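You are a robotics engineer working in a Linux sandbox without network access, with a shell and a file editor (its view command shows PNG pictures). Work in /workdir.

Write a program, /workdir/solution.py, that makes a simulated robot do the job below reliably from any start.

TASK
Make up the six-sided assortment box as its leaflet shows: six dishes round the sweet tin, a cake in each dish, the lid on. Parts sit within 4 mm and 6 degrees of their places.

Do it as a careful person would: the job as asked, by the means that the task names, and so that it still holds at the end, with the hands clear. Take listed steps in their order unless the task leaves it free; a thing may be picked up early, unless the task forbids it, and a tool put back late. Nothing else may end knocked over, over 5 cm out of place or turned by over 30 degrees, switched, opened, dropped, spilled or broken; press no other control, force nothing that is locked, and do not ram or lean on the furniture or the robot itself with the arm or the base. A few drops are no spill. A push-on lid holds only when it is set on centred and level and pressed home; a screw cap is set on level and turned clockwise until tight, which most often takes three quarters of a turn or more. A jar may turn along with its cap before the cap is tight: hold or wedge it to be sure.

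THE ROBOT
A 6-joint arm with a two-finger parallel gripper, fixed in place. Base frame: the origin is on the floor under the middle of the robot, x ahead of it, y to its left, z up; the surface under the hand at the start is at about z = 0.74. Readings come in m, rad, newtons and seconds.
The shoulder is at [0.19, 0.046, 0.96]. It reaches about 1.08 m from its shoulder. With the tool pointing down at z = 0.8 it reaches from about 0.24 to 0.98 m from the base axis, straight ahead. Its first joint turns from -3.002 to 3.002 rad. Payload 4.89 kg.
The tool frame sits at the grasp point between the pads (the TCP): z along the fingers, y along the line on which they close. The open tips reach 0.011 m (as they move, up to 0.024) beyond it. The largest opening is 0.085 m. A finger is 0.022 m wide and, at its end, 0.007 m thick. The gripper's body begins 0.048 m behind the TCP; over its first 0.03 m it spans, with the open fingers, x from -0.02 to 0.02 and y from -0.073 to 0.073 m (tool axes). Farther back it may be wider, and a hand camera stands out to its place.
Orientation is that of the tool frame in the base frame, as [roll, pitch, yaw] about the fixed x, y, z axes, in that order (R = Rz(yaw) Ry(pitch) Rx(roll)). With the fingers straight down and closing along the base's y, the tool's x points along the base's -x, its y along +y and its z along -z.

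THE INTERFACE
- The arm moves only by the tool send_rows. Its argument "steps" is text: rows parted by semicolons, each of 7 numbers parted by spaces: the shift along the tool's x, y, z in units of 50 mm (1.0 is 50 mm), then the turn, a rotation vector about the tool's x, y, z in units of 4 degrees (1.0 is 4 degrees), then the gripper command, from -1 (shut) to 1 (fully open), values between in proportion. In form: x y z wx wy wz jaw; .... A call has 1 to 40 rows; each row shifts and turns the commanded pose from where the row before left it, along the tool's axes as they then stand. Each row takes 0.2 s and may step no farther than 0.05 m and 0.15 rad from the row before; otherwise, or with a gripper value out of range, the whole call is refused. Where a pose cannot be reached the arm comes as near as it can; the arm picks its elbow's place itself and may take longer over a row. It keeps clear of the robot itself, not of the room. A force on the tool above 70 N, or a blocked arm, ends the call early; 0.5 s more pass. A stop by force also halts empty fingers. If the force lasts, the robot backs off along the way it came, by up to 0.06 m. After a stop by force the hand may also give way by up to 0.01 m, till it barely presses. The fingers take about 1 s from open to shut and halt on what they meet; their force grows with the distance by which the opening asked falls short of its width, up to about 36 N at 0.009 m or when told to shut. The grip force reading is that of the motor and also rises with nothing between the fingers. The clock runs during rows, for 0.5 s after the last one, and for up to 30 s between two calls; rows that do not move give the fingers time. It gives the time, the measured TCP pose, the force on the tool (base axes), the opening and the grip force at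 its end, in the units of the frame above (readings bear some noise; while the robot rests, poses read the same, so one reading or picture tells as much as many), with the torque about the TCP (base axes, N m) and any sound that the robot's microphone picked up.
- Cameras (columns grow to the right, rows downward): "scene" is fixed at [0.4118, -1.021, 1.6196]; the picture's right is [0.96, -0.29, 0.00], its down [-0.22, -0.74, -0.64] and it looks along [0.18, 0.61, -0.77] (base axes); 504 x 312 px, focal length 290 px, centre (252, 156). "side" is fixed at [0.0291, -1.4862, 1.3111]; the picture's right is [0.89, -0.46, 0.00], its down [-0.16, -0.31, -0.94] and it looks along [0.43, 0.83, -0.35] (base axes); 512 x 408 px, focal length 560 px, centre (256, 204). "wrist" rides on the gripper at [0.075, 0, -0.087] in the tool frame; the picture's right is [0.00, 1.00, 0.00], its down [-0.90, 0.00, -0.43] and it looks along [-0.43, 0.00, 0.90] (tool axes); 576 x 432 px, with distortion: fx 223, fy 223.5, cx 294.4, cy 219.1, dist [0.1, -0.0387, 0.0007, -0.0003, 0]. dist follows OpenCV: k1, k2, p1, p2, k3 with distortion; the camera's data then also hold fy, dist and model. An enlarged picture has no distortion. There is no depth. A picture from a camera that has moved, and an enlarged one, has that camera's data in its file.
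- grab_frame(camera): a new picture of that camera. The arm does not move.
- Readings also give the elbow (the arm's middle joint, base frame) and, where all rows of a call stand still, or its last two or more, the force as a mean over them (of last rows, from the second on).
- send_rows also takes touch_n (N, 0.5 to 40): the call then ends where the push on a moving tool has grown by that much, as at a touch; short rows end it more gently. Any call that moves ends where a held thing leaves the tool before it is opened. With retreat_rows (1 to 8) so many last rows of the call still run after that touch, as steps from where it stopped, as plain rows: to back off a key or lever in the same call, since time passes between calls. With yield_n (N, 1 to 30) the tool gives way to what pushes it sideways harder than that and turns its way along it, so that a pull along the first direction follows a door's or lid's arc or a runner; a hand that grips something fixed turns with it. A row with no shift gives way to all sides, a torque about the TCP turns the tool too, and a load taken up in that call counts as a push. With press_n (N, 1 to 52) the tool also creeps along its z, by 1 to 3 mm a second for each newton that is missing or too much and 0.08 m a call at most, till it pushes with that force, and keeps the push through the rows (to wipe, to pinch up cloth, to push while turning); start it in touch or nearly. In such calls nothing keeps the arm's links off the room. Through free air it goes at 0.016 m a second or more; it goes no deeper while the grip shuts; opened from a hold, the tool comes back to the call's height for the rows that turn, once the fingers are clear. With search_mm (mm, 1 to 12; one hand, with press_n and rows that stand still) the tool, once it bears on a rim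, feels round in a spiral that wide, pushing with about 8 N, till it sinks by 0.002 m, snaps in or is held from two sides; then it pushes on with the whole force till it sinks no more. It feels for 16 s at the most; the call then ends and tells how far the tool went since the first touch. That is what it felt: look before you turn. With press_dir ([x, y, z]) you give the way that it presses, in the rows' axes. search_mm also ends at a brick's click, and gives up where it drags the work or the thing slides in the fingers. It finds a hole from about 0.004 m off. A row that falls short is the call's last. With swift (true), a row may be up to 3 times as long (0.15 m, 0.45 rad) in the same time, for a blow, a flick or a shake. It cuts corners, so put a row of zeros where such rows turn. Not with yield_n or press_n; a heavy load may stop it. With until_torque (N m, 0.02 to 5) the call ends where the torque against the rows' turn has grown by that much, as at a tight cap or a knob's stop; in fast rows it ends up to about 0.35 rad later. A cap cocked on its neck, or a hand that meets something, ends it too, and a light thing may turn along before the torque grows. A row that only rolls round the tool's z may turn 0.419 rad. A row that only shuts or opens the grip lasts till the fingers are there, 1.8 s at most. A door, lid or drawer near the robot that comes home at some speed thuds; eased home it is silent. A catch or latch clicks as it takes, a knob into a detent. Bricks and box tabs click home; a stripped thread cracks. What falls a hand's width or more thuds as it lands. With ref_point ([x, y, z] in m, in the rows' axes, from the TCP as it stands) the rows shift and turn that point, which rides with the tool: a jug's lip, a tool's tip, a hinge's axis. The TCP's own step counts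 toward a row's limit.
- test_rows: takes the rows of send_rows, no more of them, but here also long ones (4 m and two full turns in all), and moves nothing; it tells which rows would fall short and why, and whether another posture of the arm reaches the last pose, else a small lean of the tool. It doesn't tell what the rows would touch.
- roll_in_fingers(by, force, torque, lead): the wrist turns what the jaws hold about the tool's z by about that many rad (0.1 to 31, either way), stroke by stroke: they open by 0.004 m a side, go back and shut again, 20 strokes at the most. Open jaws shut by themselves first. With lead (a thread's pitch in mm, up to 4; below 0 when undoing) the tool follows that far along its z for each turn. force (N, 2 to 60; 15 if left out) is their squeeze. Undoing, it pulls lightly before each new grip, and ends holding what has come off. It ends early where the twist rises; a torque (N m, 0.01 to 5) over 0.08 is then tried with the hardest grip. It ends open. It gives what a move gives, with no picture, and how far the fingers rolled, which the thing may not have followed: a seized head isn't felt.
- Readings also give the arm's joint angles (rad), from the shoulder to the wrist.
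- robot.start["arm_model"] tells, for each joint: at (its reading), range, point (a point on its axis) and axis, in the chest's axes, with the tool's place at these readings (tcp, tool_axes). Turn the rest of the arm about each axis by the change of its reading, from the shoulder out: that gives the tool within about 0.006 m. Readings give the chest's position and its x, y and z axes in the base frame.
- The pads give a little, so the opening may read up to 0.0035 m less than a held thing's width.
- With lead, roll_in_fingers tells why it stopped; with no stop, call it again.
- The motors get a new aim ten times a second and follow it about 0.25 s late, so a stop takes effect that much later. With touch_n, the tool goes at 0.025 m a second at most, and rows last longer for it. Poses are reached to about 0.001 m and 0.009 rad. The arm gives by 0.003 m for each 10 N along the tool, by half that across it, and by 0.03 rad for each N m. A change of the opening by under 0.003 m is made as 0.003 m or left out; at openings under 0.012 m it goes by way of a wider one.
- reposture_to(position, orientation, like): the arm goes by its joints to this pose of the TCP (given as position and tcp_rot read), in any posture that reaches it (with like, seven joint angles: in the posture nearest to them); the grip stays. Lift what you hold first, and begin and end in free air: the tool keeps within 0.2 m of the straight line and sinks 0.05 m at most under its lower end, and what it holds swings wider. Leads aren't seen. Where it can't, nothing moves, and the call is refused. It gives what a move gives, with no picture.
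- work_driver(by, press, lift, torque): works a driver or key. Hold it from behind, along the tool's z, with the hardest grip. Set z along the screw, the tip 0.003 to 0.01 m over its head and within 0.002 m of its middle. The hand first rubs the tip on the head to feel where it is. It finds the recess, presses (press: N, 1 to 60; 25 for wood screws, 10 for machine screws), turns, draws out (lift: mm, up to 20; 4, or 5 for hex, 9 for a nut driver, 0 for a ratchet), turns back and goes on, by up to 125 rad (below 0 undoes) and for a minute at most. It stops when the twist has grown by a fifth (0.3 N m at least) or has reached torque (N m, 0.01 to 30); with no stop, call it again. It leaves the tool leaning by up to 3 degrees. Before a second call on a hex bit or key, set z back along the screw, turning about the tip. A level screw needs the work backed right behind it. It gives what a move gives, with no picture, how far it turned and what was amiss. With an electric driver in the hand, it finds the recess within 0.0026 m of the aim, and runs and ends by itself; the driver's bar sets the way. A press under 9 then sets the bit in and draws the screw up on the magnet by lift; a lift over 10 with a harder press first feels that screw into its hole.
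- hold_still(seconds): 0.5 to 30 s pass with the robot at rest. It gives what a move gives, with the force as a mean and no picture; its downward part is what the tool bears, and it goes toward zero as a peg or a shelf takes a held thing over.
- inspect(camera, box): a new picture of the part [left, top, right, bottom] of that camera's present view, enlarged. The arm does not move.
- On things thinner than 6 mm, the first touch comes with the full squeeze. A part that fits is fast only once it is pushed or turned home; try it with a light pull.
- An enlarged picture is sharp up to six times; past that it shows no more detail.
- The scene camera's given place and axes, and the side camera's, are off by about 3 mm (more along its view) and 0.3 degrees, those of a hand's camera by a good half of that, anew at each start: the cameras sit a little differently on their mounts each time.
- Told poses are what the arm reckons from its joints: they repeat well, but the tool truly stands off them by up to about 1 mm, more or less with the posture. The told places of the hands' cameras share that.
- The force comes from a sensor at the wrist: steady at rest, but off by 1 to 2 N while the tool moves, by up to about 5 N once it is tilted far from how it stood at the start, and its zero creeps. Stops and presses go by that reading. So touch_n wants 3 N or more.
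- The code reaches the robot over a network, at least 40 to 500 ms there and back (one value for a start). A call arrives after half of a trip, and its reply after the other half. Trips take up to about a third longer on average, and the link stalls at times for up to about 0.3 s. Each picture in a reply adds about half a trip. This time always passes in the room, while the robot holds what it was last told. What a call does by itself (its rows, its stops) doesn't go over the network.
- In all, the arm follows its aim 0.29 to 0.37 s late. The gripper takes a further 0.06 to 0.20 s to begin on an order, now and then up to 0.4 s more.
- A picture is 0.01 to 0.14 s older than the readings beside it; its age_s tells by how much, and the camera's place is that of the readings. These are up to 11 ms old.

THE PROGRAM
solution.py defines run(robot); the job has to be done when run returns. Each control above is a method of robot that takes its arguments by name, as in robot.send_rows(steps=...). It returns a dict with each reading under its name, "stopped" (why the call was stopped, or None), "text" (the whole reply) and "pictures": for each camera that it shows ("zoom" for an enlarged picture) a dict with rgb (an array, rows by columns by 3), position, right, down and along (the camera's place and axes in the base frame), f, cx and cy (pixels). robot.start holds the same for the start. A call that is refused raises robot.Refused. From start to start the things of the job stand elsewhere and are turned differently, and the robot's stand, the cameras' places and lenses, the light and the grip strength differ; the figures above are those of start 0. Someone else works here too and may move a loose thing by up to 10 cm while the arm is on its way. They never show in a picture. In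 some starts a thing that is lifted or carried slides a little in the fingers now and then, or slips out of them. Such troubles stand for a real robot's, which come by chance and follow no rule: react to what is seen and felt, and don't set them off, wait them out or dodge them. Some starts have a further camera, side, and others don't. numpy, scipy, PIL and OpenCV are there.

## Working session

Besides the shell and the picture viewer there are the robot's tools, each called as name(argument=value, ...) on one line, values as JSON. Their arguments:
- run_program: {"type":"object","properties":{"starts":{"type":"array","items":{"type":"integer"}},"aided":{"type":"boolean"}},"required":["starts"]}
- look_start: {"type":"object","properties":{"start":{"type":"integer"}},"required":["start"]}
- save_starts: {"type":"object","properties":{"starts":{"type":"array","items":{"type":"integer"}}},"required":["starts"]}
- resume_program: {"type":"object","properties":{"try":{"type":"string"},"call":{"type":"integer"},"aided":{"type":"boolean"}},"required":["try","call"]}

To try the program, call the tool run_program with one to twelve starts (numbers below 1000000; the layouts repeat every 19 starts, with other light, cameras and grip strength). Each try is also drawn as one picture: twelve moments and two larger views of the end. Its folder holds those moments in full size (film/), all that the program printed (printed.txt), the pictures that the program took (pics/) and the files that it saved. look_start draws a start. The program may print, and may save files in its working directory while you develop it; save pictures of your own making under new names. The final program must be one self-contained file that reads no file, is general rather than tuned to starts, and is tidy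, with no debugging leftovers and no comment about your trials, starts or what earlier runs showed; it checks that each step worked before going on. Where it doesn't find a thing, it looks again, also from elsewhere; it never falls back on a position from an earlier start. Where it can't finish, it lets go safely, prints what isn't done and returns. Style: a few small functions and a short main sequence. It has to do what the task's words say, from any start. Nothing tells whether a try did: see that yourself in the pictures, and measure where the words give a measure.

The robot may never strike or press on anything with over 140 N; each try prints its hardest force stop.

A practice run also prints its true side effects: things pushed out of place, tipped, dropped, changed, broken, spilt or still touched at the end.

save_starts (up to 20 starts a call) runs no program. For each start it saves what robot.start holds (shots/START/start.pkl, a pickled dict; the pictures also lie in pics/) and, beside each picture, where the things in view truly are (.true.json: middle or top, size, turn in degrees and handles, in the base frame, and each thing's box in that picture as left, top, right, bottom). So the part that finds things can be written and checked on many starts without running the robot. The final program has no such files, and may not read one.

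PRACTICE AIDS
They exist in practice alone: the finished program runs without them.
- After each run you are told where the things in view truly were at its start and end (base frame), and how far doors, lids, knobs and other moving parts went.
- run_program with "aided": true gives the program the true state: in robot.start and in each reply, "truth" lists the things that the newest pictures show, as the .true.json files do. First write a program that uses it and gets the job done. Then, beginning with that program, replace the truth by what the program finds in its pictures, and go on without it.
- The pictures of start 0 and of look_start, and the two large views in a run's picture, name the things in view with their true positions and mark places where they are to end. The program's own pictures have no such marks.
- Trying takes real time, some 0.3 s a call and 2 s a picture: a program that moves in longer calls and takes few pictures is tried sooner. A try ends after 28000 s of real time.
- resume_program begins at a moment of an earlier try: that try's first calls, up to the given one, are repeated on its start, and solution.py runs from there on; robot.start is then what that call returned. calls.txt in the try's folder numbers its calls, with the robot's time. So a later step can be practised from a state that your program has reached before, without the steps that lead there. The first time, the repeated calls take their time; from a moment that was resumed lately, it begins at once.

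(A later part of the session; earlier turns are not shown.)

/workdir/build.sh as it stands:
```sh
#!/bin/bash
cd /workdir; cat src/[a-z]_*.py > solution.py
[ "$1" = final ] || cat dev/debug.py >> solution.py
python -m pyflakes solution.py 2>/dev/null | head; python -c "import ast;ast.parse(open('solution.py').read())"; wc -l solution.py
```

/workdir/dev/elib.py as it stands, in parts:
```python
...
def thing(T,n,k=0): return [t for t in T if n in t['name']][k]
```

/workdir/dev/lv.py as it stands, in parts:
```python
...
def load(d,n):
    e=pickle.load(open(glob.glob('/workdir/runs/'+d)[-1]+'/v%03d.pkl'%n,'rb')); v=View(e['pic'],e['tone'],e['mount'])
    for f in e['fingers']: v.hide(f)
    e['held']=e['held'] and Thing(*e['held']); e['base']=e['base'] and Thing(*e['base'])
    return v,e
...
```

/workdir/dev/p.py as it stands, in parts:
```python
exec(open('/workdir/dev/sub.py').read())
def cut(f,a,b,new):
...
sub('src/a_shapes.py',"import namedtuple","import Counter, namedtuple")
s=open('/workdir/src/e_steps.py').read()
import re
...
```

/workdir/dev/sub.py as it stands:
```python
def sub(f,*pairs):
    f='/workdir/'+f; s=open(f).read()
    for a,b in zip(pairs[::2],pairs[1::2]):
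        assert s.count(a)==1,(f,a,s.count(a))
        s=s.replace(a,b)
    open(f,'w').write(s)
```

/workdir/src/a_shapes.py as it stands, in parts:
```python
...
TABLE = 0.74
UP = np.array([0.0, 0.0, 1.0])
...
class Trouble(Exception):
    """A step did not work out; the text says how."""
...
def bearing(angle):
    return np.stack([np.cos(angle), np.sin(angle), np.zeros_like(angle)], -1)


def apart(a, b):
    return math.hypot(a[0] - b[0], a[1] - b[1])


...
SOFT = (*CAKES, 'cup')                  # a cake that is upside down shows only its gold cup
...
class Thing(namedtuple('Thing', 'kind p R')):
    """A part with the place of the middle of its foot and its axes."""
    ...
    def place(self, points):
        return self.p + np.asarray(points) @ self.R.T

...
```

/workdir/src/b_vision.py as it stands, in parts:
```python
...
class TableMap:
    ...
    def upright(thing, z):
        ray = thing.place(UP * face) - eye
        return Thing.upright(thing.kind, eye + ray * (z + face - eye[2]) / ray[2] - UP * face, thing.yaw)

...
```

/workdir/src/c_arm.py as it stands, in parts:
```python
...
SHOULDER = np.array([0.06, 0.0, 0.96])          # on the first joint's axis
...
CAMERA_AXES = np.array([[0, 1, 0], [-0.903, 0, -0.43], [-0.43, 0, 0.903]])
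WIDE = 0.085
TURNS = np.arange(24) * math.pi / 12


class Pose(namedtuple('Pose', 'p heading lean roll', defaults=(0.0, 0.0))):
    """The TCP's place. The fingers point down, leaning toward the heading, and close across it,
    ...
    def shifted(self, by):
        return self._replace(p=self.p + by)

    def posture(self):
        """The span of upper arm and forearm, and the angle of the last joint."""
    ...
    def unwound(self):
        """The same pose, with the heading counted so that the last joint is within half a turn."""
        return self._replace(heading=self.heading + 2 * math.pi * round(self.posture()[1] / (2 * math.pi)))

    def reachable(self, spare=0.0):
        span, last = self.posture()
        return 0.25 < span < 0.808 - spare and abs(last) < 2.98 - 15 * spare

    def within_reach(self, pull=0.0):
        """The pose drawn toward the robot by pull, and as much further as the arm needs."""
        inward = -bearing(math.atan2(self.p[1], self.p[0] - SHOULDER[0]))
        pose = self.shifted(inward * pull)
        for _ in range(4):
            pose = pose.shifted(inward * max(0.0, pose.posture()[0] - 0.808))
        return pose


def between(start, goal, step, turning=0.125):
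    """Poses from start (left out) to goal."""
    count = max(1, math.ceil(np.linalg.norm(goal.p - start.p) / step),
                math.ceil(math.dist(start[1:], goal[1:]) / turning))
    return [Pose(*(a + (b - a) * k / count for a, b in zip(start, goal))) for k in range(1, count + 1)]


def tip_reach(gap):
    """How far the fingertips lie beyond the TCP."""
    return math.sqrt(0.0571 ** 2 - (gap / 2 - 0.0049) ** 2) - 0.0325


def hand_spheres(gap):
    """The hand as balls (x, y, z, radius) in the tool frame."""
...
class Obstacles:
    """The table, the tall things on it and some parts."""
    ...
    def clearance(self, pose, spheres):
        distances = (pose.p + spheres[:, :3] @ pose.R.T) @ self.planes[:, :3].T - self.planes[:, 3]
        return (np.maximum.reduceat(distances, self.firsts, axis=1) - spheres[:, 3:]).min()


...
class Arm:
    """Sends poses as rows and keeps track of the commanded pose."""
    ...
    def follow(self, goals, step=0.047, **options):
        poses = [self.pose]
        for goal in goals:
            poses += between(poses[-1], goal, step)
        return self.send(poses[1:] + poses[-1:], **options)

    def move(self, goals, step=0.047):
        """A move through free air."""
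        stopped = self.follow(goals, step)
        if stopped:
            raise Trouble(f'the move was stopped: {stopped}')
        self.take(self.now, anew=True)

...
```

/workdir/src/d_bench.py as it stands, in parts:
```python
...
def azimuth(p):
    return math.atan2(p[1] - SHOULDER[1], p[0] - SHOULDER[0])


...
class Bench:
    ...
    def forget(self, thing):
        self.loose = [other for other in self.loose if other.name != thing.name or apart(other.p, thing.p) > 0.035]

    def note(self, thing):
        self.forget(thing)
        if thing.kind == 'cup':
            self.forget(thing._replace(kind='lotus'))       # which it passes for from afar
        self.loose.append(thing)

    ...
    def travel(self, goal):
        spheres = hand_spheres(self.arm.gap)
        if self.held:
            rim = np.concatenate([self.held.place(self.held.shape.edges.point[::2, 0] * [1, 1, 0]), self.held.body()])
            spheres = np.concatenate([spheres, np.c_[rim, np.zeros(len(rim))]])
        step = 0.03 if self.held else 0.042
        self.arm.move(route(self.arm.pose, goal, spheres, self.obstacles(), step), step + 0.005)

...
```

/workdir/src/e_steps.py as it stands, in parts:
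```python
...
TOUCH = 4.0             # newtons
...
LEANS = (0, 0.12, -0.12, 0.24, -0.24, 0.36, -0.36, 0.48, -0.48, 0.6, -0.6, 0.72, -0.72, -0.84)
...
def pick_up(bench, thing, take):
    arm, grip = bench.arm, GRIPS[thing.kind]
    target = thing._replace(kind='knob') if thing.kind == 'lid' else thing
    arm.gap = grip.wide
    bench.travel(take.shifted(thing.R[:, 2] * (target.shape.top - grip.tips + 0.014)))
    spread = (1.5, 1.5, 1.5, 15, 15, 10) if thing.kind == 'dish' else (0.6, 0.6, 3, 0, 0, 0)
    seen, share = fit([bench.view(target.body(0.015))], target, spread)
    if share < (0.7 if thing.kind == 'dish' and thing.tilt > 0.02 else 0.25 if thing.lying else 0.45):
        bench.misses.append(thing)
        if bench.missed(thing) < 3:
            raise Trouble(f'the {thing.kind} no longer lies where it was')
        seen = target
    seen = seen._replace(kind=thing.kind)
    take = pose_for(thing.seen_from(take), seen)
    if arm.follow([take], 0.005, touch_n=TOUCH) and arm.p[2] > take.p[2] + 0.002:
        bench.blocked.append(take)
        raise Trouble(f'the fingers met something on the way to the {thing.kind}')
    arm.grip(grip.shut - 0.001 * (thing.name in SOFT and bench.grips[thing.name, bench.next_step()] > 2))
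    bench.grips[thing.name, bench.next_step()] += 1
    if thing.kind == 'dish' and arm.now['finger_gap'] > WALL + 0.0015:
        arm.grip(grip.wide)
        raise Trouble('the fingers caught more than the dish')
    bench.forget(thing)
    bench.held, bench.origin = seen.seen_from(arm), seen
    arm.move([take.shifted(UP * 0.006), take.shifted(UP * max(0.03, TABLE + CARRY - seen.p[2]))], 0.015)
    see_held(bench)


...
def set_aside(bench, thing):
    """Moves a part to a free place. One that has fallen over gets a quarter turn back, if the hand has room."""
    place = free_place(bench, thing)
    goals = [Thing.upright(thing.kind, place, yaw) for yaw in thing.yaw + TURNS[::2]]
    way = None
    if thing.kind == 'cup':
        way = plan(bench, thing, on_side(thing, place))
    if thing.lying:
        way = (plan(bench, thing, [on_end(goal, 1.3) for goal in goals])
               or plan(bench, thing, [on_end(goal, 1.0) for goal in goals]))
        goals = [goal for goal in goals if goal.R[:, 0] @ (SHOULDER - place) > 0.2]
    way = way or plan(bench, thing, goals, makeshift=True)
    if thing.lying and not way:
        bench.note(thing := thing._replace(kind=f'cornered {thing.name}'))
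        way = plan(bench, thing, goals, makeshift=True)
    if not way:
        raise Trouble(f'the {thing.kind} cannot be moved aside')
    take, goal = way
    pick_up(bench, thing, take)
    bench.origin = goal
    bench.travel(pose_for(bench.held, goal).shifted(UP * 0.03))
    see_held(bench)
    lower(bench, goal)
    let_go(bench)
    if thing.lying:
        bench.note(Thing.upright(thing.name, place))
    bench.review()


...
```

```bash
cd /workdir; for d in runs/040_* runs/03[0-6]_*; do echo "$d: $(grep -v '^err' $d/printed.txt | grep -c .) $(grep 'no longer' $d/printed.txt | head -3 | sed 's/ no longer lies where it was//' | tr '\n' ' ')"; done; cat dev/debug.py; tail -5 runs/040_start53/calls.txt | cut -c1-150
```

```text
runs/040_start48: 0 
runs/040_start49: 2 
runs/040_start50: 1 Part 5: the dish. 
runs/040_start51: 0 
runs/040_start52: 3 Part 2: the dish. 
runs/040_start53: 15 Part 6: the dish. 
runs/040_start54: 0 
runs/040_start55: 1 Part 14: the lid. 
runs/040_start56: 1 
runs/040_start57: 1 Part 1: the dish. 
runs/030_start22: 0 
runs/030_start25: 0 
runs/030_start31: 0 
runs/030_start36: 0 
runs/031_start20: 0 
runs/031_start25: 0 
runs/031_start28: 0 
runs/031_start29: 0 
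runs/031_start33: 0 
runs/031_start35: 0 
runs/032_start28: 20 
runs/032_start29: 9 Part 1: the dish. 
runs/032_start35: 8 Part 1: the dish. 
runs/033_start22: 6 Part 4: the dish. 
runs/033_start28: 9 Part 2: the dish. 
runs/033_start29: 13 
runs/033_start35: 5 
runs/034_start23: 5 Part 6: the dish. 
runs/034_start24: 6 Part 2: the dish. 
runs/034_start25: 5 
runs/034_start29: 2 
runs/034_start30: 2 
runs/034_start31: 2 
runs/034_start32: 2 Part 2: the dish. 
runs/034_start33: 1 
runs/034_start34: 3 
runs/034_start36: 4 Part 13: the taro. 
runs/035_start38: 2 
runs/035_start39: 0 
runs/035_start40: 2 Part 3: the dish. 
runs/035_start41: 0 
runs/035_start42: 2 
runs/035_start43: 19 
runs/035_start44: 0 
runs/035_start45: 1 Part 5: the dish. 
runs/035_start46: 3 Part 4: the dish. 
runs/035_start47: 0 
runs/036_start23: 0 
runs/036_start25: 0 
runs/036_start29: 0 
runs/036_start38: 0 
runs/036_start43: 0 
runs/036_start46: 0 


# ================= DEBUG (dev only)
import os, sys, traceback, pickle, time
np.set_printoptions(precision=1, suppress=True, linewidth=200)
_LOG = open('log.txt', 'w'); _N = [0]; _Q = [None]; DROP = {} #DROP
TIP = {} #TIP
_B = [None]; _plan0 = plan
def _log(*a): print('%6.1f' % (_B[0].arm.now['t'] if _B[0] else 0), *a, file=_LOG, flush=True)
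def _t(th): return 'None' if th is None else '%s(%.1f %.1f z%.1f y%.1f t%.1f)' % (th.kind, *(th.p - [0, 0, TABLE]) * 1e3, math.degrees(th.yaw), math.degrees(th.tilt))
def _p(p): return '[%.0f %.0f z%.1f h%.2f l%.2f r%.2f]' % (*(p.p - [0, 0, TABLE]) * 1e3, *p[1:])
_init = Bench.__init__
def _i(self, robot): _init(self, robot); _B[0] = self
Bench.__init__ = _i
_view = Bench.view
def _v(self, points=None):
    v = _view(self, points); _N[0] += 1; v.n = _N[0]; v.im = np.uint8(v.rgb).copy()
    pickle.dump(dict(pic=dict(rgb=np.uint8(v.rgb), position=v.told, right=v.told_axes[:, 0], down=v.told_axes[:, 1], along=v.told_axes[:, 2], f=v.f, cx=v.middle[0] + .5, cy=v.middle[1] + .5),
                     tone=self.tone, mount=self.mount, p=self.arm.p, R=self.arm.R, gap=self.arm.now['finger_gap'], fingers=self.arm.fingers(), held=self.held and tuple(self.held), base=self.base and tuple(self.base),
                     packed={k: tuple(x) for k, x in self.packed.items()}, truth=self.arm.now.get('truth'), who=sys._getframe(1).f_code.co_name), open('v%03d.pkl' % v.n, 'wb'))
    return v
Bench.view = _v
_fit = fit
def fit(views, guess, spread, *a, **k):
    th, q = _fit(views, guess, spread, *a, **k); view = views[0]
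    if _Q[0] is not None: _Q[0].append(q); return th, q
    d = th.seen_from(guess)
    _log('  fit#%d' % view.n, sys._getframe(1).f_code.co_name, _t(th), 'q%.2f' % q, 'd', d.p * 1e3, np.degrees(Rotation.from_matrix(d.R).as_rotvec()))
    cv2.polylines(view.im, [np.int32(view.pixels(th.place(th.shape.outline + UP * th.shape.face)).clip(-9999, 9999) * 16)], True, (0, 0, 255), 1, cv2.LINE_AA, 4)
    for p in trace(view, th, 0.001).pixel: cv2.circle(view.im, tuple(np.int32(p)), 1, (0, 255, 255), -1)
    cv2.imwrite('d%03d.jpg' % view.n, np.uint8(view.im * (0.7 + 0.3 * view.clear[..., None]))[..., ::-1])
    return th, q
_rp = read_pattern
def read_pattern(view, cake):
    th = _rp(view, cake); return th
_send = Arm.send
def _s(self, poses, **o):
    r = _send(self, poses, **o); g = poses[-1]
    _log('   send', len(poses), _p(g), 'gap %.0f/%.1f F%.1f' % (self.gap * 1e3, self.now['finger_gap'] * 1e3, self.now['finger_force']), 'err', (self.p - g.p) * 1e3, Rotation.from_matrix(self.R @ g.R.T).as_rotvec() * 1e3, 'f', np.array(self.now['ft_force']), o or '', 'STOP ' + r if r else '', self.now.get('sound') or self.now.get('sounds') or '')
    if r or o.get('press_n') or 'sound' in self.now['text'] or 'hear' in self.now['text']: _log('   text', ' | '.join(l for l in self.now['text'].split('\n') if not l.startswith(('position', 'tcp_rot', 'joint', 'elbow', 'chest', 't:', 'finger'))))
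    return r
Arm.send = _s
def _wrap(name, owner=None):
    f = getattr(owner, name) if owner else globals()[name]
    def show(x): return _t(x) if isinstance(x, Thing) else _p(x) if isinstance(x, Pose) else '(' + ', '.join(show(y) for y in x) + ')' if isinstance(x, tuple) else str(x) if isinstance(x, (int, float, str, bool, np.bool_)) or x is None else '.'
    def g(*a, **k):
        _log('>', name, *(show(x) for x in a[1:])); t0 = time.process_time()
        try: r = f(*a, **k)
        except Trouble as e: _log('!', name, e); raise
        if r is not None or name in ('plan', 'examine'): _log('<', name, show(r), 'cpu %.1f' % (time.process_time() - t0))
        if name == 'survey': _log('  loose', ' '.join(_t(x) for x in a[0].loose), 'tall', [(np.round(o.mean(0)[:2], 2).tolist(), h) for o, h in a[0].table.tall])
        return r
    setattr(owner, name, g) if owner else globals().__setitem__(name, g)
for _n in ('plan', 'pick_up', 'set_aside', 'seat', 'check', 'move_in', 'let_go', 'lower', 'roomiest', 'free_hand', 'put_down'):
    if _n in globals(): _wrap(_n)
for _n in ('survey', 'examine', 'find_base', 'review'): _wrap(_n, Bench)
_settle = settle
def settle(views, guess, ground, *a):
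    _Q[0] = []; view = views[0]
    th = _settle(views, guess, ground, *a); qs = _Q[0]; _Q[0] = None
    _log('  settle#%d' % view.n, sys._getframe(1).f_code.co_name, _t(guess), '->', _t(th), ' '.join('%.2f' % q for q in qs))
    if th:
        cv2.polylines(view.im, [np.int32(view.pixels(th.place(th.shape.outline + UP * th.shape.face)).clip(-9999, 9999) * 16)], True, (0, 0, 255), 1, cv2.LINE_AA, 4)
    cv2.imwrite('d%03d.jpg' % view.n, np.uint8(view.im * (0.7 + 0.3 * view.clear[..., None]))[..., ::-1])
    return th
# forced drops, to practise the recovery
_follow = Arm.follow; _dropped = {}
def _f(self, goals, step=0.047, **o):
    b = _B[0]; names = [sys._getframe(k).f_code.co_name for k in (1, 2, 3)]
    if DROP and b.held and names[1] == 'travel' and names[2] in ('seat', 'set_aside') and len(goals) > 6:
        key = (len(b.packed), b.held.kind); rng = np.random.default_rng(int(abs(self.p[0]) * 1e7))
        kind = 'cake' if b.held.kind in CAKES else b.held.kind
        if key not in _dropped and rng.random() < DROP.get(kind, 0):
            _dropped[key] = 1
            k = int(len(goals) * (rng.uniform(0.6, 1) if rng.random() < 0.8 else rng.uniform(0.1, 0.6)))
            poses = [self.pose]
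            for goal in goals: poses += between(poses[-1], goal, step)
            k = min(k + len(poses) - len(goals) - 1, 36); poses = (poses[1:] + poses[-1:] * 3)[:k + 2]; rows = []
            for i, pose in enumerate(poses):
                p, R = self.pose.p, self.pose.R; gap = self.gap + (0.028 if i >= k - 1 else 0)
                rows.append([*R.T @ (pose.p - p) / 0.05, *Rotation.from_matrix(R.T @ pose.R).as_rotvec(degrees=True) / 4, min(1, 2 * gap / WIDE - 1)])
                self.pose = pose
            self.take(self.robot.send_rows(steps='; '.join(' '.join(f'{v:.5f}' for v in row) for row in rows)), anew=True)
            _log('DROP', _t(b.held.carried(self)))
            return 'forced drop'
        _dropped.setdefault(key, 0)
    return _follow(self, goals, step, **o)
Arm.follow = _f
_pick = pick_up; _tipped = {}
def pick_up(bench, thing, take):
    step = bench.next_step(); rng = np.random.default_rng(int(abs(thing.p[0]) * 1e7))
    kind = 'cake' if thing.kind in CAKES else thing.kind
    if sys._getframe(1).f_code.co_name == 'move_in' and step not in _tipped and rng.random() < TIP.get(kind, 0):
        _tipped[step] = 1; r, h = thing.shape.size, thing.shape.top
        inbox = rng.random() < TIP.get('box', 0); at = PLACES[step].carried(bench.base).p + UP * 0.012 if inbox else thing.p
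        yaws = rng.uniform(0, 6.28, 8); angle = rng.uniform(0.4, 1.35) if inbox and TIP.get('lean') else 1.35
        if not inbox and rng.random() < TIP.get('wall', 0):
            sides = [bench.base.yaw + k * SIXTH for k in range(6) if math.cos(bench.base.yaw + k * SIXTH) < 0]
            spot_ = lambda n: bench.base.p + (0.119 + r) * bearing(n)
            n = max(sides, key=lambda n: min(apart(spot_(n), o.p) - o.shape.size for o in bench.loose if o is not thing) + rng.uniform(0, 0.02))
            at, yaws = spot_(n), rng.permutation([n + 1.57, n - 1.57])
        for yaw, up in itertools.product(yaws, (0.002, 0.012, 0.022)):
            goals = []
            for spin in TURNS:
                R = turn(UP * yaw) @ turn([0, angle, 0]) @ turn(UP * (spin + thing.yaw % (math.pi / 12) * 1))
                goals.append(Thing(thing.kind, at + UP * (up + r * math.sin(angle)) - R[:, 2] * [1, 1, 0] * h * 0.6, R))
            way = _plan0(bench, thing, goals)
            if way: break
        if way:
            g = GRIPS[thing.kind]; GRIPS[thing.kind] = g._replace(shut=g.shut - 0.001 * (kind == 'cake'))
            try: _pick(bench, thing, way[0])
            finally: GRIPS[thing.kind] = g
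            bench.travel(pose_for(bench.held, way[1]).shifted(UP * 0.03)); lower(bench, way[1]); let_go(bench)
            bench.note(Thing.upright(thing.kind, at)); _log('TIP', _t(way[1]), 'box' if inbox else ''); raise Trouble('tipped on purpose')
    _tipped.setdefault(step, 0)
    return _pick(bench, thing, take)
_on_end = on_end; _flipped = {}; _aside = set_aside
def on_end(goal, rise):
    if TIP.get('flip') and _B[0].next_step() not in _flipped:
        half, radius, _ = goal.shape.outline[1]; R = goal.R @ turn([0, rise, 0])
        return Thing(goal.kind, goal.p + UP * (half * math.sin(rise) + radius * math.cos(rise)) - R[:, 2] * radius, R)
    return _on_end(goal, rise)
def set_aside(bench, thing):
    step = bench.next_step(); _aside(bench, thing)
    if TIP.get('flip') and thing.lying and step not in _flipped and bench.origin.tilt > 0.5:
        _flipped[step] = 1; at = Thing.upright('cup', [*bench.origin.place(UP * 0.021)[:2], TABLE]); rng = np.random.default_rng(int(abs(thing.p[0]) * 1e7))
        _log('FLIP', thing.name, _t(at))
        if rng.random() < TIP['flip'] and (cup := bench.examine(at)):
            bench.forget(at._replace(kind=thing.name))
            slot = PLACES[rng.integers(step, 13)].carried(bench.base); p = slot.place([rng.uniform(-0.008, 0.008), rng.uniform(-0.03, 0.03), 0.005])
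            way = _plan0(bench, cup, alike(Thing.upright('cup', p + UP * 0.012)), True)
            if way:
                _pick(bench, cup, way[0]); bench.travel(pose_for(bench.held, way[1]).shifted(UP * 0.03)); lower(bench, way[1]); bench.forget(let_go(bench))
                bench.note(Thing.upright(thing.name, p)); _log('FLIP in box', _t(way[1]))
        raise Trouble('flipped on purpose')
_run = run
def run(robot):
    try: _run(robot)
    except Exception: _log(traceback.format_exc()); raise
    finally:
        print('t', round(_B[0].arm.now['t']), 'views', _N[0], 'packed', len(_B[0].packed))
        if 'truth' in robot.start: _score(robot)
def _score(robot):
    tr = robot.grab_frame(camera='wrist')['truth']; tr = tr['things'] if isinstance(tr, dict) else tr
    base = [t for t in tr if t['name'].endswith('base')]
    if not base: return
    b = Thing.upright('base', [*base[0]['centre'][:2], TABLE], _B[0].base.yaw + wrap(math.radians(base[0]['yaw'] + 90) - _B[0].base.yaw, SIXTH)); out = []
    for place in PLACES:
        g = place.carried(b); c = [t for t in tr if place.kind in t['name']]
        if not c: out.append(place.kind[0] + '?'); continue
        t = min(c, key=lambda t: apart(t['centre'], g.p))
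        out.append('%s%.1f/%.0f' % (place.kind[0], apart(t['centre'], g.p) * 1e3, 0 if place.kind == 'tin' else abs(wrap(t['yaw'] - base[0]['yaw'], 60))))
    print('err', ' '.join(out))
521 1172.9 s send_rows
522 1173.1 s inspect
523 1175.4 s send_rows
524 1175.6 s inspect
525 1188.8 s send_rowsgrep: runs/030_start22/printed.txt: No such file or directory
grep: runs/030_start22/printed.txt: No such file or directory
grep: runs/030_start25/printed.txt: No such file or directory
grep: runs/030_start25/printed.txt: No such file or directory
grep: runs/030_start31/printed.txt: No such file or directory
grep: runs/030_start31/printed.txt: No such file or directory
grep: runs/030_start36/printed.txt: No such file or directory
grep: runs/030_start36/printed.txt: No such file or directory
grep: runs/031_start20/printed.txt: No such file or directory
grep: runs/031_start20/printed.txt: No such file or directory
grep: runs/031_start25/printed.txt: No such file or directory
grep: runs/031_start25/printed.txt: No such file or directory
grep: runs/031_start28/printed.txt: No such file or directory
grep: runs/031_start28/printed.txt: No such file or directory
grep: runs/031_start29/printed.txt: No such file or directory
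grep: runs/031_start29/printed.txt: No such file or directory
grep: runs/031_start33/printed.txt: No such file or directory
grep: runs/031_start33/printed.txt: No such file or directory
grep: runs/031_start35/printed.txt: No such file or directory
grep: runs/031_start35/printed.txt: No such file or directory
```

```bash
cd /workdir && cat src/a_shapes.py src/b_vision.py src/c_arm.py > solution.py && cat >> solution.py <<'E'

def run(robot):
    arm = Arm(robot)
    print({k: v for k, v in robot.start['arm_model'].items() if k != 'joints'} if isinstance(robot.start['arm_model'], dict) else '')
    az = 0.62
    arm.move([Pose(SHOULDER + 0.68 * bearing(az) + 0.1 * UP, az + math.pi / 2).unwound()])
    arm.gap = 0
    for off in (0.26,):
      for lean in (-1.0,):
        base = Pose(SHOULDER + 0.95 * bearing(az) - 0.08 * UP, az + math.pi - off - 0.126, lean).unwound()
        arm.move([base])
        for span in (0.80, 0.808, 0.811, 0.813, 0.815, 0.8165):
            p = base
            for _ in range(9): p = p.shifted(bearing(az) * (span - p.posture()[0]))
            try: r = arm.follow([p], 0.01)
            except Trouble as e: r = e
            print(span, round(apart(p.p, SHOULDER), 4), np.round((arm.p - p.p) * 1e3, 1), r, np.round(arm.now['joint angles'] if 'joint angles' in arm.now else arm.now.get('joint_angles', 0), 3))
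        arm.move([base])
E
python3 - <<'E'
import json,glob
for f in glob.glob('/workdir/shots/15/pics/*scene.true.json'):
    for t in json.load(open(f))['things']: print(t['name'],t['centre'],t['size'],t['yaw'],t['foot_top_z'])
E
```

```text
assortment box base [0.815, 0.027, 0.752] [0.273, 0.236, 0.025] -88.0 [0.74, 0.765]
wedge dish [0.592, 0.255, 0.749] [0.123, 0.076, 0.019] -154.0 [0.74, 0.759]
wedge dish [0.542, 0.405, 0.749] [0.123, 0.076, 0.019] 139.0 [0.74, 0.759]
wedge dish [0.731, 0.261, 0.749] [0.123, 0.076, 0.019] 91.0 [0.74, 0.759]
wedge dish [0.757, 0.468, 0.749] [0.123, 0.076, 0.019] -89.0 [0.74, 0.759]
wedge dish [0.869, 0.287, 0.749] [0.123, 0.076, 0.019] -85.0 [0.74, 0.759]
wedge dish [1.0, 0.394, 0.749] [0.123, 0.076, 0.019] -102.0 [0.74, 0.759]
lotus cake [0.469, -0.099, 0.755] [0.044, 0.044, 0.03] 51.0 [0.74, 0.77]
mung bean cake [0.632, -0.274, 0.761] [0.044, 0.044, 0.03] -90.0 [0.746, 0.776]
taro cake [0.504, -0.017, 0.755] [0.044, 0.044, 0.03] -131.0 [0.74, 0.77]
lotus cake [0.63, 0.075, 0.759] [0.044, 0.044, 0.03] -80.0 [0.739, 0.78]
mung bean cake [0.539, 0.103, 0.755] [0.044, 0.044, 0.03] 104.0 [0.74, 0.77]
taro cake [0.478, -0.313, 0.755] [0.044, 0.044, 0.03] -158.0 [0.74, 0.77]
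round sweet tin [0.442, -0.202, 0.762] [0.058, 0.058, 0.044] -83.0 [0.74, 0.784]
assortment box lid [0.83, -0.235, 0.778] [0.267, 0.232, 0.076] -60.0 [0.74, 0.816]
cake board [0.632, -0.16, 0.743] [0.45, 0.056, 0.006] -90.0 [0.74, 0.746]
```

```bash
cd /workdir && sed -i 's/az = 0.62/az = 0.45/; s/- 0.08 \* UP, az/- 0.05 * UP, az/' solution.py && tail -16 solution.py | head -8
```

```text
    arm = Arm(robot)
    print({k: v for k, v in robot.start['arm_model'].items() if k != 'joints'} if isinstance(robot.start['arm_model'], dict) else '')
    az = 0.45
    arm.move([Pose(SHOULDER + 0.68 * bearing(az) + 0.1 * UP, az + math.pi / 2).unwound()])
    arm.gap = 0
    for off in (0.26,):
      for lean in (-1.0,):
        base = Pose(SHOULDER + 0.95 * bearing(az) - 0.05 * UP, az + math.pi - off - 0.126, lean).unwound()
```

run_program(starts=[53])

```text
start 53: the program ran to its end; ended at 20 s after 9 calls; force stops 0; side effects: none; picture: runs/041_start53/film.png
truly, at the start (base frame, m): assortment box base middle [0.815, 0.027, 0.752], turned -88.0 degrees; wedge dish middle [0.592, 0.255, 0.749], turned -154.0 degrees; wedge dish middle [0.542, 0.405, 0.749], turned 139.0 degrees; wedge dish middle [0.731, 0.261, 0.749], turned 91.0 degrees; wedge dish middle [0.757, 0.468, 0.749], turned -89.0 degrees; wedge dish middle [0.869, 0.287, 0.749], turned -85.0 degrees; wedge dish middle [1.0, 0.394, 0.749], turned -102.0 degrees; lotus cake middle [0.469, -0.099, 0.755], turned 51.0 degrees; mung bean cake middle [0.632, -0.274, 0.761], turned -90.0 degrees; taro cake middle [0.504, -0.017, 0.755], turned -131.0 degrees; lotus cake middle [0.63, 0.075, 0.759], turned -80.0 degrees; mung bean cake middle [0.539, 0.103, 0.755], turned 104.0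 degrees; taro cake middle [0.478, -0.313, 0.755], turned -158.0 degrees; round sweet tin middle [0.442, -0.202, 0.762], turned -83.0 degrees; assortment box lid middle [0.83, -0.235, 0.778], turned -60.0 degrees; cake board middle [0.632, -0.16, 0.743], turned -90.0 degrees
truly, at the end (base frame, m): assortment box base middle [0.815, 0.027, 0.752], turned -88.0 degrees; wedge dish middle [0.592, 0.255, 0.749], turned -154.0 degrees; wedge dish middle [0.542, 0.405, 0.749], turned 139.0 degrees; wedge dish middle [0.731, 0.261, 0.749], turned 91.0 degrees; wedge dish middle [0.757, 0.468, 0.749], turned -89.0 degrees; wedge dish middle [0.869, 0.287, 0.749], turned -85.0 degrees; wedge dish middle [1.0, 0.394, 0.749], turned -102.0 degrees; lotus cake middle [0.469, -0.099, 0.755], turned 51.0 degrees; mung bean cake middle [0.632, -0.274, 0.761], turned -90.0 degrees; taro cake middle [0.504, -0.017, 0.755], turned -131.0 degrees; lotus cake middle [0.63, 0.075, 0.759], turned -80.0 degrees; mung bean cake middle [0.539, 0.103, 0.755], turned 104.0 degrees; taro cake middle [0.478, -0.313, 0.755], turned -158.0 degrees; round sweet tin middle [0.442, -0.202, 0.762], turned -83.0 degrees; assortment box lid middle [0.83, -0.235, 0.778], turned -60.0 degrees; flat sweet carton middle [0.79, 0.62, 0.785], turned 0.0 degrees
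{'at': [-0.32393, 0.14957, 0.0, 1.71671, 1.86611, 1.5708, -0.32323], 'range': [[-2.96706, 2.96706], [-1.65806, 1.95477], [0.0, 0.0], [0.03491, 2.86234], [-1.15192, 4.76475], [-2.96706, 2.96706], [-3.05433, 3.05433]], 'point': [[0.06, 0.0, 0.0], [0.1039, 0.1308, 0.0], [0.1039, 0.1308, 0.0], [0.1223, -0.0135, 0.4203], [0.4778, -0.1329, 0.3061], [0.5182, -0.0125, 0.3061], [0.613, -0.0443, 0.206]], 'axis': [[0.0, 0.0, 1.0], [0.3183, 0.948, 0.0], [0.0, 0.0, 0.0], [0.3183, 0.948, 0.0], [-0.3183, -0.948, 0.0], [-0.948, 0.3183, 0.0003], [-0.0002, 0.0001, -1.0]], 'slides': [False, False, False, False, False, False, False], 'tcp': [0.613, -0.0443, 0.064], 'tool_axes': [[-1.0, 0.0007, 0.0002], [0.0007, 1.0, 0.0001], [-0.0002, 0.0001, -1.0]]}
0.8 1.0517 [-0.7 -0.8  0. ] None [ 0.382  1.37   0.     0.422  2.768  1.834 -2.964]
0.808 1.0596 [ 0.2 -1.1  0.3] None [ 0.382  1.424  0.     0.309  2.709  1.834 -2.962]
0.811 1.0626 [-0.3 -0.8  0.3] None [ 0.382  1.449  0.     0.26   2.683  1.836 -2.962]
0.813 1.0646 [-0.4 -0.4  0.5] None [ 0.384  1.468  0.     0.218  2.662  1.836 -2.962]
0.815 1.0666 [ 0.1 -1.1  0.5] None [ 0.382  1.494  0.     0.166  2.634  1.834 -2.962]
0.8165 1.0681 [-0.5 -1.5  0.2] None [ 0.382  1.51   0.     0.133  2.618  1.836 -2.962]
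```

```bash
cd /workdir && cat dev/sub.py && python3 - <<'E'
exec(open('dev/sub.py').read())
sub('src/e_steps.py', '''def set_aside(bench, thing):
''', '''def draw_near(bench, thing):
    """Lays the shut fingertips on or in a part that is too far off to be gripped, and pulls it toward the robot."""
    arm, obstacles, spheres = bench.arm, bench.obstacles(), hand_spheres(0.0)
    corner = min(thing.outline, key=lambda p: apart(p, SHOULDER))
    for point, heading in itertools.product(np.linspace(thing.p, corner, 40, endpoint=False), (3.28, 2.74)):
        pose = Pose(np.array([*point[:2], thing.p[2] + thing.shape.top]), azimuth(point) + heading, LEANS[-1]).unwound()
        pose, pull = pose.shifted(pose.R @ [0.011, 0, -tip_reach(0.0)]), -0.09 * bearing(azimuth(point))
        if pose.posture()[0] < STRETCHED and all(obstacles.clearance(pose.shifted(pull * part), spheres) > -0.001
                                                 for part in np.linspace(0, 1, 10)):
            break
    else:
        raise Trouble(f'the {thing.kind} is out of reach')
    arm.gap = 0.0
    bench.travel(pose.shifted(UP * 0.02))
    arm.follow([pose.shifted(UP * -0.007)], 0.003, touch_n=TOUCH)
    arm.follow([arm.pose.shifted(UP * -0.001 + by) for by in (0, pull)], 0.005, touch_n=4 * TOUCH)
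    arm.move([arm.pose.shifted(UP * 0.045)], 0.015)
    bench.forget(thing)
    bench.note(thing._replace(p=thing.p + pull))


def set_aside(bench, thing):
''', '''    if not way:
        raise Trouble(f'the {thing.kind} cannot be moved aside')
''', '''    if not way and thing.name not in SOFT and apart(thing.p, SHOULDER) > 0.97:
        return draw_near(bench, thing)
    if not way:
        raise Trouble(f'the {thing.kind} cannot be moved aside')
''')
sub('src/c_arm.py', '''WIDE = 0.085
''', '''WIDE = 0.085
SPAN, STRETCHED = 0.808, 0.817                  # of upper arm and forearm: at work, and at the very most
''', 'span < 0.808 - spare', 'span < SPAN - spare', 'pose.posture()[0] - 0.808', 'pose.posture()[0] - SPAN')
sub('dev/debug.py', "'free_hand', 'put_down')", "'free_hand', 'put_down', 'draw_near')", '''_run = run
''', '''FAR = None #FAR
_plan1 = plan
def plan(bench, thing, goals, makeshift=False):
    if FAR and thing.name not in SOFT and apart(thing.p, SHOULDER) > 0.97:
        globals()['STRETCHED'] = FAR; return None
    return _plan1(bench, thing, goals, makeshift)
_run = run
''')
E
./build.sh && python3 - <<'E'
exec(open('/workdir/dev/lv.py').read())
th=Thing.upright('dish',[1.1,.392,TABLE],math.radians(-12))
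corner=min(th.outline,key=lambda p: apart(p,SHOULDER)); print(apart(corner,SHOULDER))
for lean in (-.84,-.9,-.96):
  for point in np.linspace(th.p,corner,10)[-3:]:
    for h in (3.28,2.74):
        pose = Pose(np.array([*point[:2], th.p[2] + th.shape.top]), azimuth(point) + h, lean).unwound()
        pose=pose.shifted(pose.R @ [0.011, 0, -tip_reach(0.0)])
        print(lean,round(apart(point,SHOULDER),4),h,'%.4f %.3f'%pose.posture(), '%.4f'%pose.shifted(UP*-.007).posture()[0], '%.4f'%Obstacles([],[th]).clearance(pose,hand_spheres(0)))
E
```

```text
def sub(f,*pairs):
    f='/workdir/'+f; s=open(f).read()
    for a,b in zip(pairs[::2],pairs[1::2]):
        assert s.count(a)==1,(f,a,s.count(a))
        s=s.replace(a,b)
    open(f,'w').write(s)
1580 solution.py
1.0698356552546862
-0.84 1.0791 3.28 0.8162 2.925 0.8170 0.0014
-0.84 1.0791 2.74 0.8321 -2.913 0.8329 0.0014
-0.84 1.0745 3.28 0.8116 2.924 0.8123 0.0014
-0.84 1.0745 2.74 0.8275 -2.913 0.8283 0.0014
-0.84 1.0698 3.28 0.8069 2.923 0.8077 0.0014
-0.84 1.0698 2.74 0.8229 -2.913 0.8237 0.0014
-0.9 1.0791 3.28 0.8118 2.936 0.8127 0.0014
-0.9 1.0791 2.74 0.8288 -2.925 0.8297 0.0014
-0.9 1.0745 3.28 0.8071 2.936 0.8081 0.0014
-0.9 1.0745 2.74 0.8242 -2.926 0.8251 0.0014
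-0.9 1.0698 3.28 0.8025 2.935 0.8034 0.0014
-0.9 1.0698 2.74 0.8196 -2.926 0.8205 0.0014
-0.96 1.0791 3.28 0.8087 2.950 0.8098 0.0014
-0.96 1.0791 2.74 0.8267 -2.939 0.8278 0.0014
-0.96 1.0745 3.28 0.8041 2.949 0.8052 0.0014
-0.96 1.0745 2.74 0.8221 -2.939 0.8232 0.0014
-0.96 1.0698 3.28 0.7995 2.948 0.8006 0.0014
-0.96 1.0698 2.74 0.8175 -2.940 0.8186 0.0014
```

```bash
cd /workdir && python3 - <<'E'
s=open('src/e_steps.py').read()
a=s.index('def draw_near'); b=s.index('def set_aside')
s=s[:a]+'''def reach_for(bench, thing, pull):
    """A pose that lays the shut fingertips just past the part's nearest corner, with room to pull from there."""
    obstacles, spheres = bench.obstacles(), np.vstack([hand_spheres(0.0), LOW_WRIST])
    corner = min(thing.shape.outline, key=lambda point: apart(thing.place(point), SHOULDER))
    for inset, lean, heading in itertools.product(np.arange(0.03, 0.007, -0.002), (-0.6, -0.75, -0.9), (3.28, 2.74)):
        point = thing.place(corner * (1 - inset / np.linalg.norm(corner)) + UP * thing.shape.top)
        pose = Pose(point, azimuth(point) + heading, lean).unwound()
        pose = pose.shifted(pose.R @ [0.011, 0, -tip_reach(0.0)])
        way = [pose] + between(pose, pose.shifted(pull), 0.01)
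        if pose.posture()[0] < STRETCHED and all(obstacles.clearance(step, spheres) > 0 for step in way):
            return pose
    raise Trouble(f'the {thing.kind} is out of reach')


def draw_near(bench, thing):
    """Pulls a part that is too far off to be gripped toward the robot."""
    arm, pull = bench.arm, -0.08 * bearing(azimuth(thing.p))
    pose, arm.gap = reach_for(bench, thing, pull), 0.0
    bench.travel(pose.shifted(UP * 0.02))
    arm.follow([pose.shifted(UP * -0.007)], 0.003, touch_n=TOUCH)
    pressing = arm.pose.shifted(UP * -0.001)
    arm.follow([pressing, pressing.shifted(pull)], 0.005, touch_n=4 * TOUCH)
    arm.move([arm.pose.shifted(UP * 0.045)], 0.015)
    bench.forget(thing)
    bench.note(thing._replace(p=thing.p + pull))


'''+s[b:]
open('src/e_steps.py','w').write(s)
exec(open('dev/sub.py').read())
sub('src/c_arm.py','''SPAN, STRETCHED = 0.808, 0.817                  # of upper arm and forearm: at work, and at the very most
''','''SPAN, STRETCHED = 0.808, 0.8165                 # of upper arm and forearm: at work, and at the very most
LOW_WRIST = (-0.1, 0, -0.242, 0.065)            # the first wrist joint as a ball, when the hand leans far outward
''')
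E
./build.sh
```

```text
1587 solution.py
```

run_program(starts=[53], aided=true)

```text
start 53: the program ran to its end; ended at 782 s after 417 calls; force stops 0; side effects: none; picture: runs/042_start53/film.png
truly, at the start (base frame, m): assortment box base middle [0.815, 0.027, 0.752], turned -88.0 degrees; wedge dish middle [0.592, 0.255, 0.749], turned -154.0 degrees; wedge dish middle [0.542, 0.405, 0.749], turned 139.0 degrees; wedge dish middle [0.731, 0.261, 0.749], turned 91.0 degrees; wedge dish middle [0.757, 0.468, 0.749], turned -89.0 degrees; wedge dish middle [0.869, 0.287, 0.749], turned -85.0 degrees; wedge dish middle [1.0, 0.394, 0.749], turned -102.0 degrees; lotus cake middle [0.469, -0.099, 0.755], turned 51.0 degrees; mung bean cake middle [0.632, -0.274, 0.761], turned -90.0 degrees; taro cake middle [0.504, -0.017, 0.755], turned -131.0 degrees; lotus cake middle [0.63, 0.075, 0.759], turned -80.0 degrees; mung bean cake middle [0.539, 0.103, 0.755], turned 104.0 degrees; taro cake middle [0.478, -0.313, 0.755], turned -158.0 degrees; round sweet tin middle [0.442, -0.202, 0.762], turned -83.0 degrees; assortment box lid middle [0.83, -0.235, 0.778], turned -60.0 degrees; cake board middle [0.632, -0.16, 0.743], turned -90.0 degrees
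truly, at the end (base frame, m): assortment box base middle [0.815, 0.027, 0.752], turned -88.0 degrees; wedge dish middle [0.85, 0.088, 0.754], turned -28.0 degrees; wedge dish middle [0.779, 0.086, 0.754], turned 32.0 degrees; wedge dish middle [0.885, 0.029, 0.754], turned -89.0 degrees; wedge dish middle [0.781, -0.034, 0.754], turned 152.0 degrees; wedge dish middle [0.745, 0.026, 0.754], turned 92.0 degrees; wedge dish middle [0.852, -0.033, 0.754], turned -148.0 degrees; lotus cake middle [0.741, 0.024, 0.764], turned 32.0 degrees; mung bean cake middle [0.781, -0.039, 0.764], turned -88.0 degrees; taro cake middle [0.777, 0.09, 0.764], turned -149.0 degrees; lotus cake middle [0.89, 0.029, 0.764], turned -92.0 degrees; mung bean cake middle [0.851, 0.093, 0.764], turned 92.0 degrees; taro cake middle [0.855, -0.037, 0.764], turned -148.0 degrees; round sweet tin middle [0.815, 0.027, 0.767], turned -82.0 degrees; assortment box lid middle [0.815, 0.028, 0.79], turned -88.0 degrees; cake board middle [0.632, -0.16, 0.743], turned -90.0 degrees
Part 3: the dish no longer lies where it was.
t 781 views 140 packed 14
err d0.4/1 d2.3/0 d1.2/0 d1.4/0 d1.4/0 d0.6/0 t0.0/0 l0.6/4 m0.8/0 t1.8/1 l1.0/0 m1.2/0 t0.5/0 l1.0/0
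```

```bash
cd /workdir && awk '$2>300 && $2<365' runs/040_start53/calls.txt | tr '\n' ';'; echo; cat dev/l.sh; W=170 N=40 dev/l.sh 042_start53 'move_in 7' 'move_in 8'
```

```text
150 300.2 s inspect;151 307.8 s send_rows;152 308.1 s inspect;153 310.4 s send_rows;154 310.6 s inspect;155 314.1 s send_rows;156 322.8 s send_rows;157 323.0 s inspect;158 325.3 s send_rows;159 325.5 s inspect;160 327.8 s send_rows;161 328.0 s inspect;162 330.4 s send_rows;163 330.6 s inspect;164 332.9 s send_rows;165 333.1 s inspect;166 335.4 s send_rows;167 335.8 s inspect;168 354.4 s send_rows;169 354.6 s inspect;170 356.5 s send_rows;171 361.2 s send_rows;172 361.4 s inspect;173 363.7 s send_rows;174 363.9 s inspect;
#!/bin/bash
# l.sh run 'from' 'to' [all]   (first range only, at most N lines)
f=$(ls -d /workdir/runs/$1 | tail -1)/log.txt
awk -v a="$2" -v b="$3" '!on && $0~a {on=1; print; next} on {print} on && $0~b {exit}' $f | if [ -z "$4" ]; then grep -vE "^ *[0-9.]+ +(text|send [0-9]+ .*\] +$)|cpu 0.[01]$|> (lower|roomiest|let_go|check|plan)|locate.*None|best_turn|settled lying.*None|review (dish|lotus|mung|taro).*t0.0\) [01]" ; else grep -v " text "; fi | sed 's/  */ /g; s/the commanded pose is now the measured one//; s/{.touch_n.: 4.0}/T/' | cut -c1-${W:-170} | head -${N:-45}
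 504.9 > move_in 7
 504.9 > examine lotus(630.8 73.8 z0.0 y0.0 t0.0)
 510.8 settle#92 settled lotus(630.8 75.8 z0.0 y0.0 t0.0) -> lotus(628.0 70.6 z3.8 y10.2 t15.9) 1.00 0.73 0.73 0.94 0.92 0.94 0.94 0.92 0.92 0.90 0.90 0.96 0.94 0.88 0.85
 510.8 < examine lotus(628.0 70.6 z3.8 y10.2 t15.9) cpu 0.9
 510.8 < plan ([630 78 z46.0 h1.05 l-0.03 r-0.04], lotus(890.4 28.2 z8.0 y1.5 t0.0)) cpu 0.2
 510.8 > pick_up lotus(628.0 70.6 z3.8 y10.2 t15.9) [630 78 z46.0 h1.05 l-0.03 r-0.04]
 515.1 fit#94 pick_up lotus(628.2 70.8 z4.8 y10.2 t15.9) q0.96 d [ 0.1 -0.1 1. ] [0. 0. 0.]
 517.7 send 6 [631 78 z46.9 h1.05 l-0.03 r-0.04] gap 60/60.4 F0.2 err [-0. -0.1 0.3] [-3. 1.5 -0.4] f [ 1. -0.3 0.5] T 
 520.8 send 1 [631 78 z46.9 h1.05 l-0.03 r-0.04] gap 40/42.4 F4.5 err [-0. -0. -0.2] [-2. 3.2 -0.4] f [ 1.2 -0.6 0.1] STOP stopped in row 1: the held thing left the tool;
 525.0 > seat lotus(75.0 -0.0 z-732.0 y0.0 t0.0) 7
 528.7 fit#96 seat base(815.2 26.1 z0.0 y1.4 t0.0) q1.00 d [-0.2 -0.1 0. ] [ 0. 0. -0.1]
 533.4 send 11 [888 25 z50.6 h0.89 l0.24 r0.00] gap 40/40.8 F1.0 err [-0.2 -0.1 0. ] [-2. -1.5 -5.8] f [ 0.4 -1.1 -0.3] T STOP stopped in row 11: the held thing left the 
 537.8 < seat lotus(890.0 27.7 z8.0 y1.1 t0.1) cpu 0.2
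 537.8 > review 7
 543.0 fit#97 refind_base base(815.4 26.6 z0.0 y1.5 t0.0) q1.00 d [0.2 0.5 0. ] [0. 0. 0.1]
 543.0 settle#97 <genexpr> tin(815.3 26.8 z5.0 y1.3 t0.0) -> tin(815.4 25.8 z5.0 y1.3 t0.0) 1.00 0.75 0.75 0.81 0.83 0.79 0.60 0.56 0.81 0.67 0.56 0.42 0.62 0.73 0.94
 543.0 settle#97 <genexpr> lotus(890.2 28.3 z8.0 y1.1 t0.1) -> lotus(889.6 28.1 z8.0 y58.1 t0.0) 1.00 1.00 1.00 0.96 0.96 0.96 0.71 0.65 1.00
 543.0 < review . cpu 1.1
 543.0 > move_in 8
```

resume_program(try="040_start53", call=155)

```text
start 53: the program crashed; ended at 314 s after 0 calls; force stops 0; side effects: none; picture: runs/043_start53/film.png
truly, at the start (base frame, m): assortment box base middle [0.815, 0.027, 0.752], turned -88.0 degrees; wedge dish middle [0.592, 0.255, 0.749], turned -154.0 degrees; wedge dish middle [0.542, 0.405, 0.749], turned 139.0 degrees; wedge dish middle [0.731, 0.261, 0.749], turned 91.0 degrees; wedge dish middle [0.757, 0.468, 0.749], turned -89.0 degrees; wedge dish middle [0.869, 0.287, 0.749], turned -85.0 degrees; wedge dish middle [1.0, 0.394, 0.749], turned -102.0 degrees; lotus cake middle [0.469, -0.099, 0.755], turned 51.0 degrees; mung bean cake middle [0.632, -0.274, 0.761], turned -90.0 degrees; taro cake middle [0.504, -0.017, 0.755], turned -131.0 degrees; lotus cake middle [0.63, 0.075, 0.759], turned -80.0 degrees; mung bean cake middle [0.539, 0.103, 0.755], turned 104.0 degrees; taro cake middle [0.478, -0.313, 0.755], turned -158.0 degrees; round sweet tin middle [0.442, -0.202, 0.762], turned -83.0 degrees; assortment box lid middle [0.83, -0.235, 0.778], turned -60.0 degrees; cake board middle [0.632, -0.16, 0.743], turned -90.0 degrees
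truly, at the end (base frame, m): assortment box base middle [0.814, 0.028, 0.752], turned -89.0 degrees; wedge dish middle [0.849, 0.089, 0.754], turned -29.0 degrees; wedge dish middle [0.778, 0.087, 0.754], turned 31.0 degrees; wedge dish middle [0.884, 0.03, 0.754], turned -89.0 degrees; wedge dish middle [0.78, -0.033, 0.754], turned 151.0 degrees; wedge dish middle [0.744, 0.027, 0.754], turned 91.0 degrees; wedge dish middle [1.0, 0.394, 0.749], turned -102.0 degrees; lotus cake middle [0.469, -0.099, 0.755], turned 51.0 degrees; mung bean cake middle [0.632, -0.274, 0.761], turned -90.0 degrees; taro cake middle [0.504, -0.017, 0.755], turned -131.0 degrees; lotus cake middle [0.63, 0.075, 0.759], turned -80.0 degrees; mung bean cake middle [0.539, 0.103, 0.755], turned 104.0 degrees; taro cake middle [0.478, -0.313, 0.755], turned -158.0 degrees; round sweet tin middle [0.442, -0.202, 0.762], turned -83.0 degrees; assortment box lid middle [0.83, -0.235, 0.778], turned -60.0 degrees
Traceback (most recent call last):
  File "solution.py", line 1572, in run
    try: _run(robot)
         ~~~~^^^^^^^
  File "solution.py", line 1418, in run
    bench = Bench(robot)
  File "solution.py", line 1441, in _i
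    def _i(self, robot): _init(self, robot); _B[0] = self
                         ~~~~~^^^^^^^^^^^^^
  File "solution.py", line 814, in __init__
    self.tone = table_tone([robot.start['pictures']['wrist']])
                            ~~~~~~~~~~~~~~~~~~~~~~~^^^^^^^^^
KeyError: 'wrist'

During handling of the above exception, another exception occurred:

Traceback (most recent call last):
  File "solution.py", line 1575, in run
    print('t', round(_B[0].arm.now['t']), 'views', _N[0], 'packed', len(_B[0].packed))
                     ^^^^^^^^^
AttributeError: 'NoneType' object has no attribute 'arm'
```

```bash
cd /workdir && awk '$2>360 && $2<480' runs/040_start53/calls.txt | tr '\n' ';' | sed 's/ s / /g'; python3 - <<'E'
exec(open('dev/sub.py').read())
sub('dev/debug.py','''    try: _run(robot)
''','''    if 'wrist' not in robot.start['pictures']: robot.start['pictures'] = robot.grab_frame(camera='wrist')['pictures']
    try: _run(robot)
''')
E
./build.sh
```

```text
171 361.2 send_rows;172 361.4 inspect;173 363.7 send_rows;174 363.9 inspect;175 367.6 send_rows;176 367.9 inspect;177 370.1 send_rows;178 370.4 inspect;179 373.7 send_rows;180 378.2 send_rows;181 378.4 inspect;182 380.7 send_rows;183 380.9 inspect;184 383.2 send_rows;185 383.4 inspect;186 385.7 send_rows;187 386.0 inspect;188 388.3 send_rows;189 388.5 inspect;190 390.8 send_rows;191 391.0 inspect;192 406.6 send_rows;193 406.9 inspect;194 409.0 send_rows;195 409.2 inspect;196 417.8 send_rows;197 418.0 inspect;198 420.2 send_rows;199 420.4 inspect;200 423.7 send_rows;201 427.6 send_rows;202 427.9 inspect;203 430.1 send_rows;204 430.4 inspect;205 432.7 send_rows;206 432.9 inspect;207 435.4 send_rows;208 435.7 inspect;209 437.9 send_rows;210 438.1 inspect;211 440.4 send_rows;212 440.6 inspect;213 453.4 send_rows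;214 458.4 send_rows;215 458.6 inspect;216 460.9 send_rows;217 461.1 inspect;218 468.0 send_rows;219 468.2 inspect;220 470.5 send_rows;221 470.7 inspect;222 479.1 send_rows;223 479.4 inspect;1588 solution.py
```

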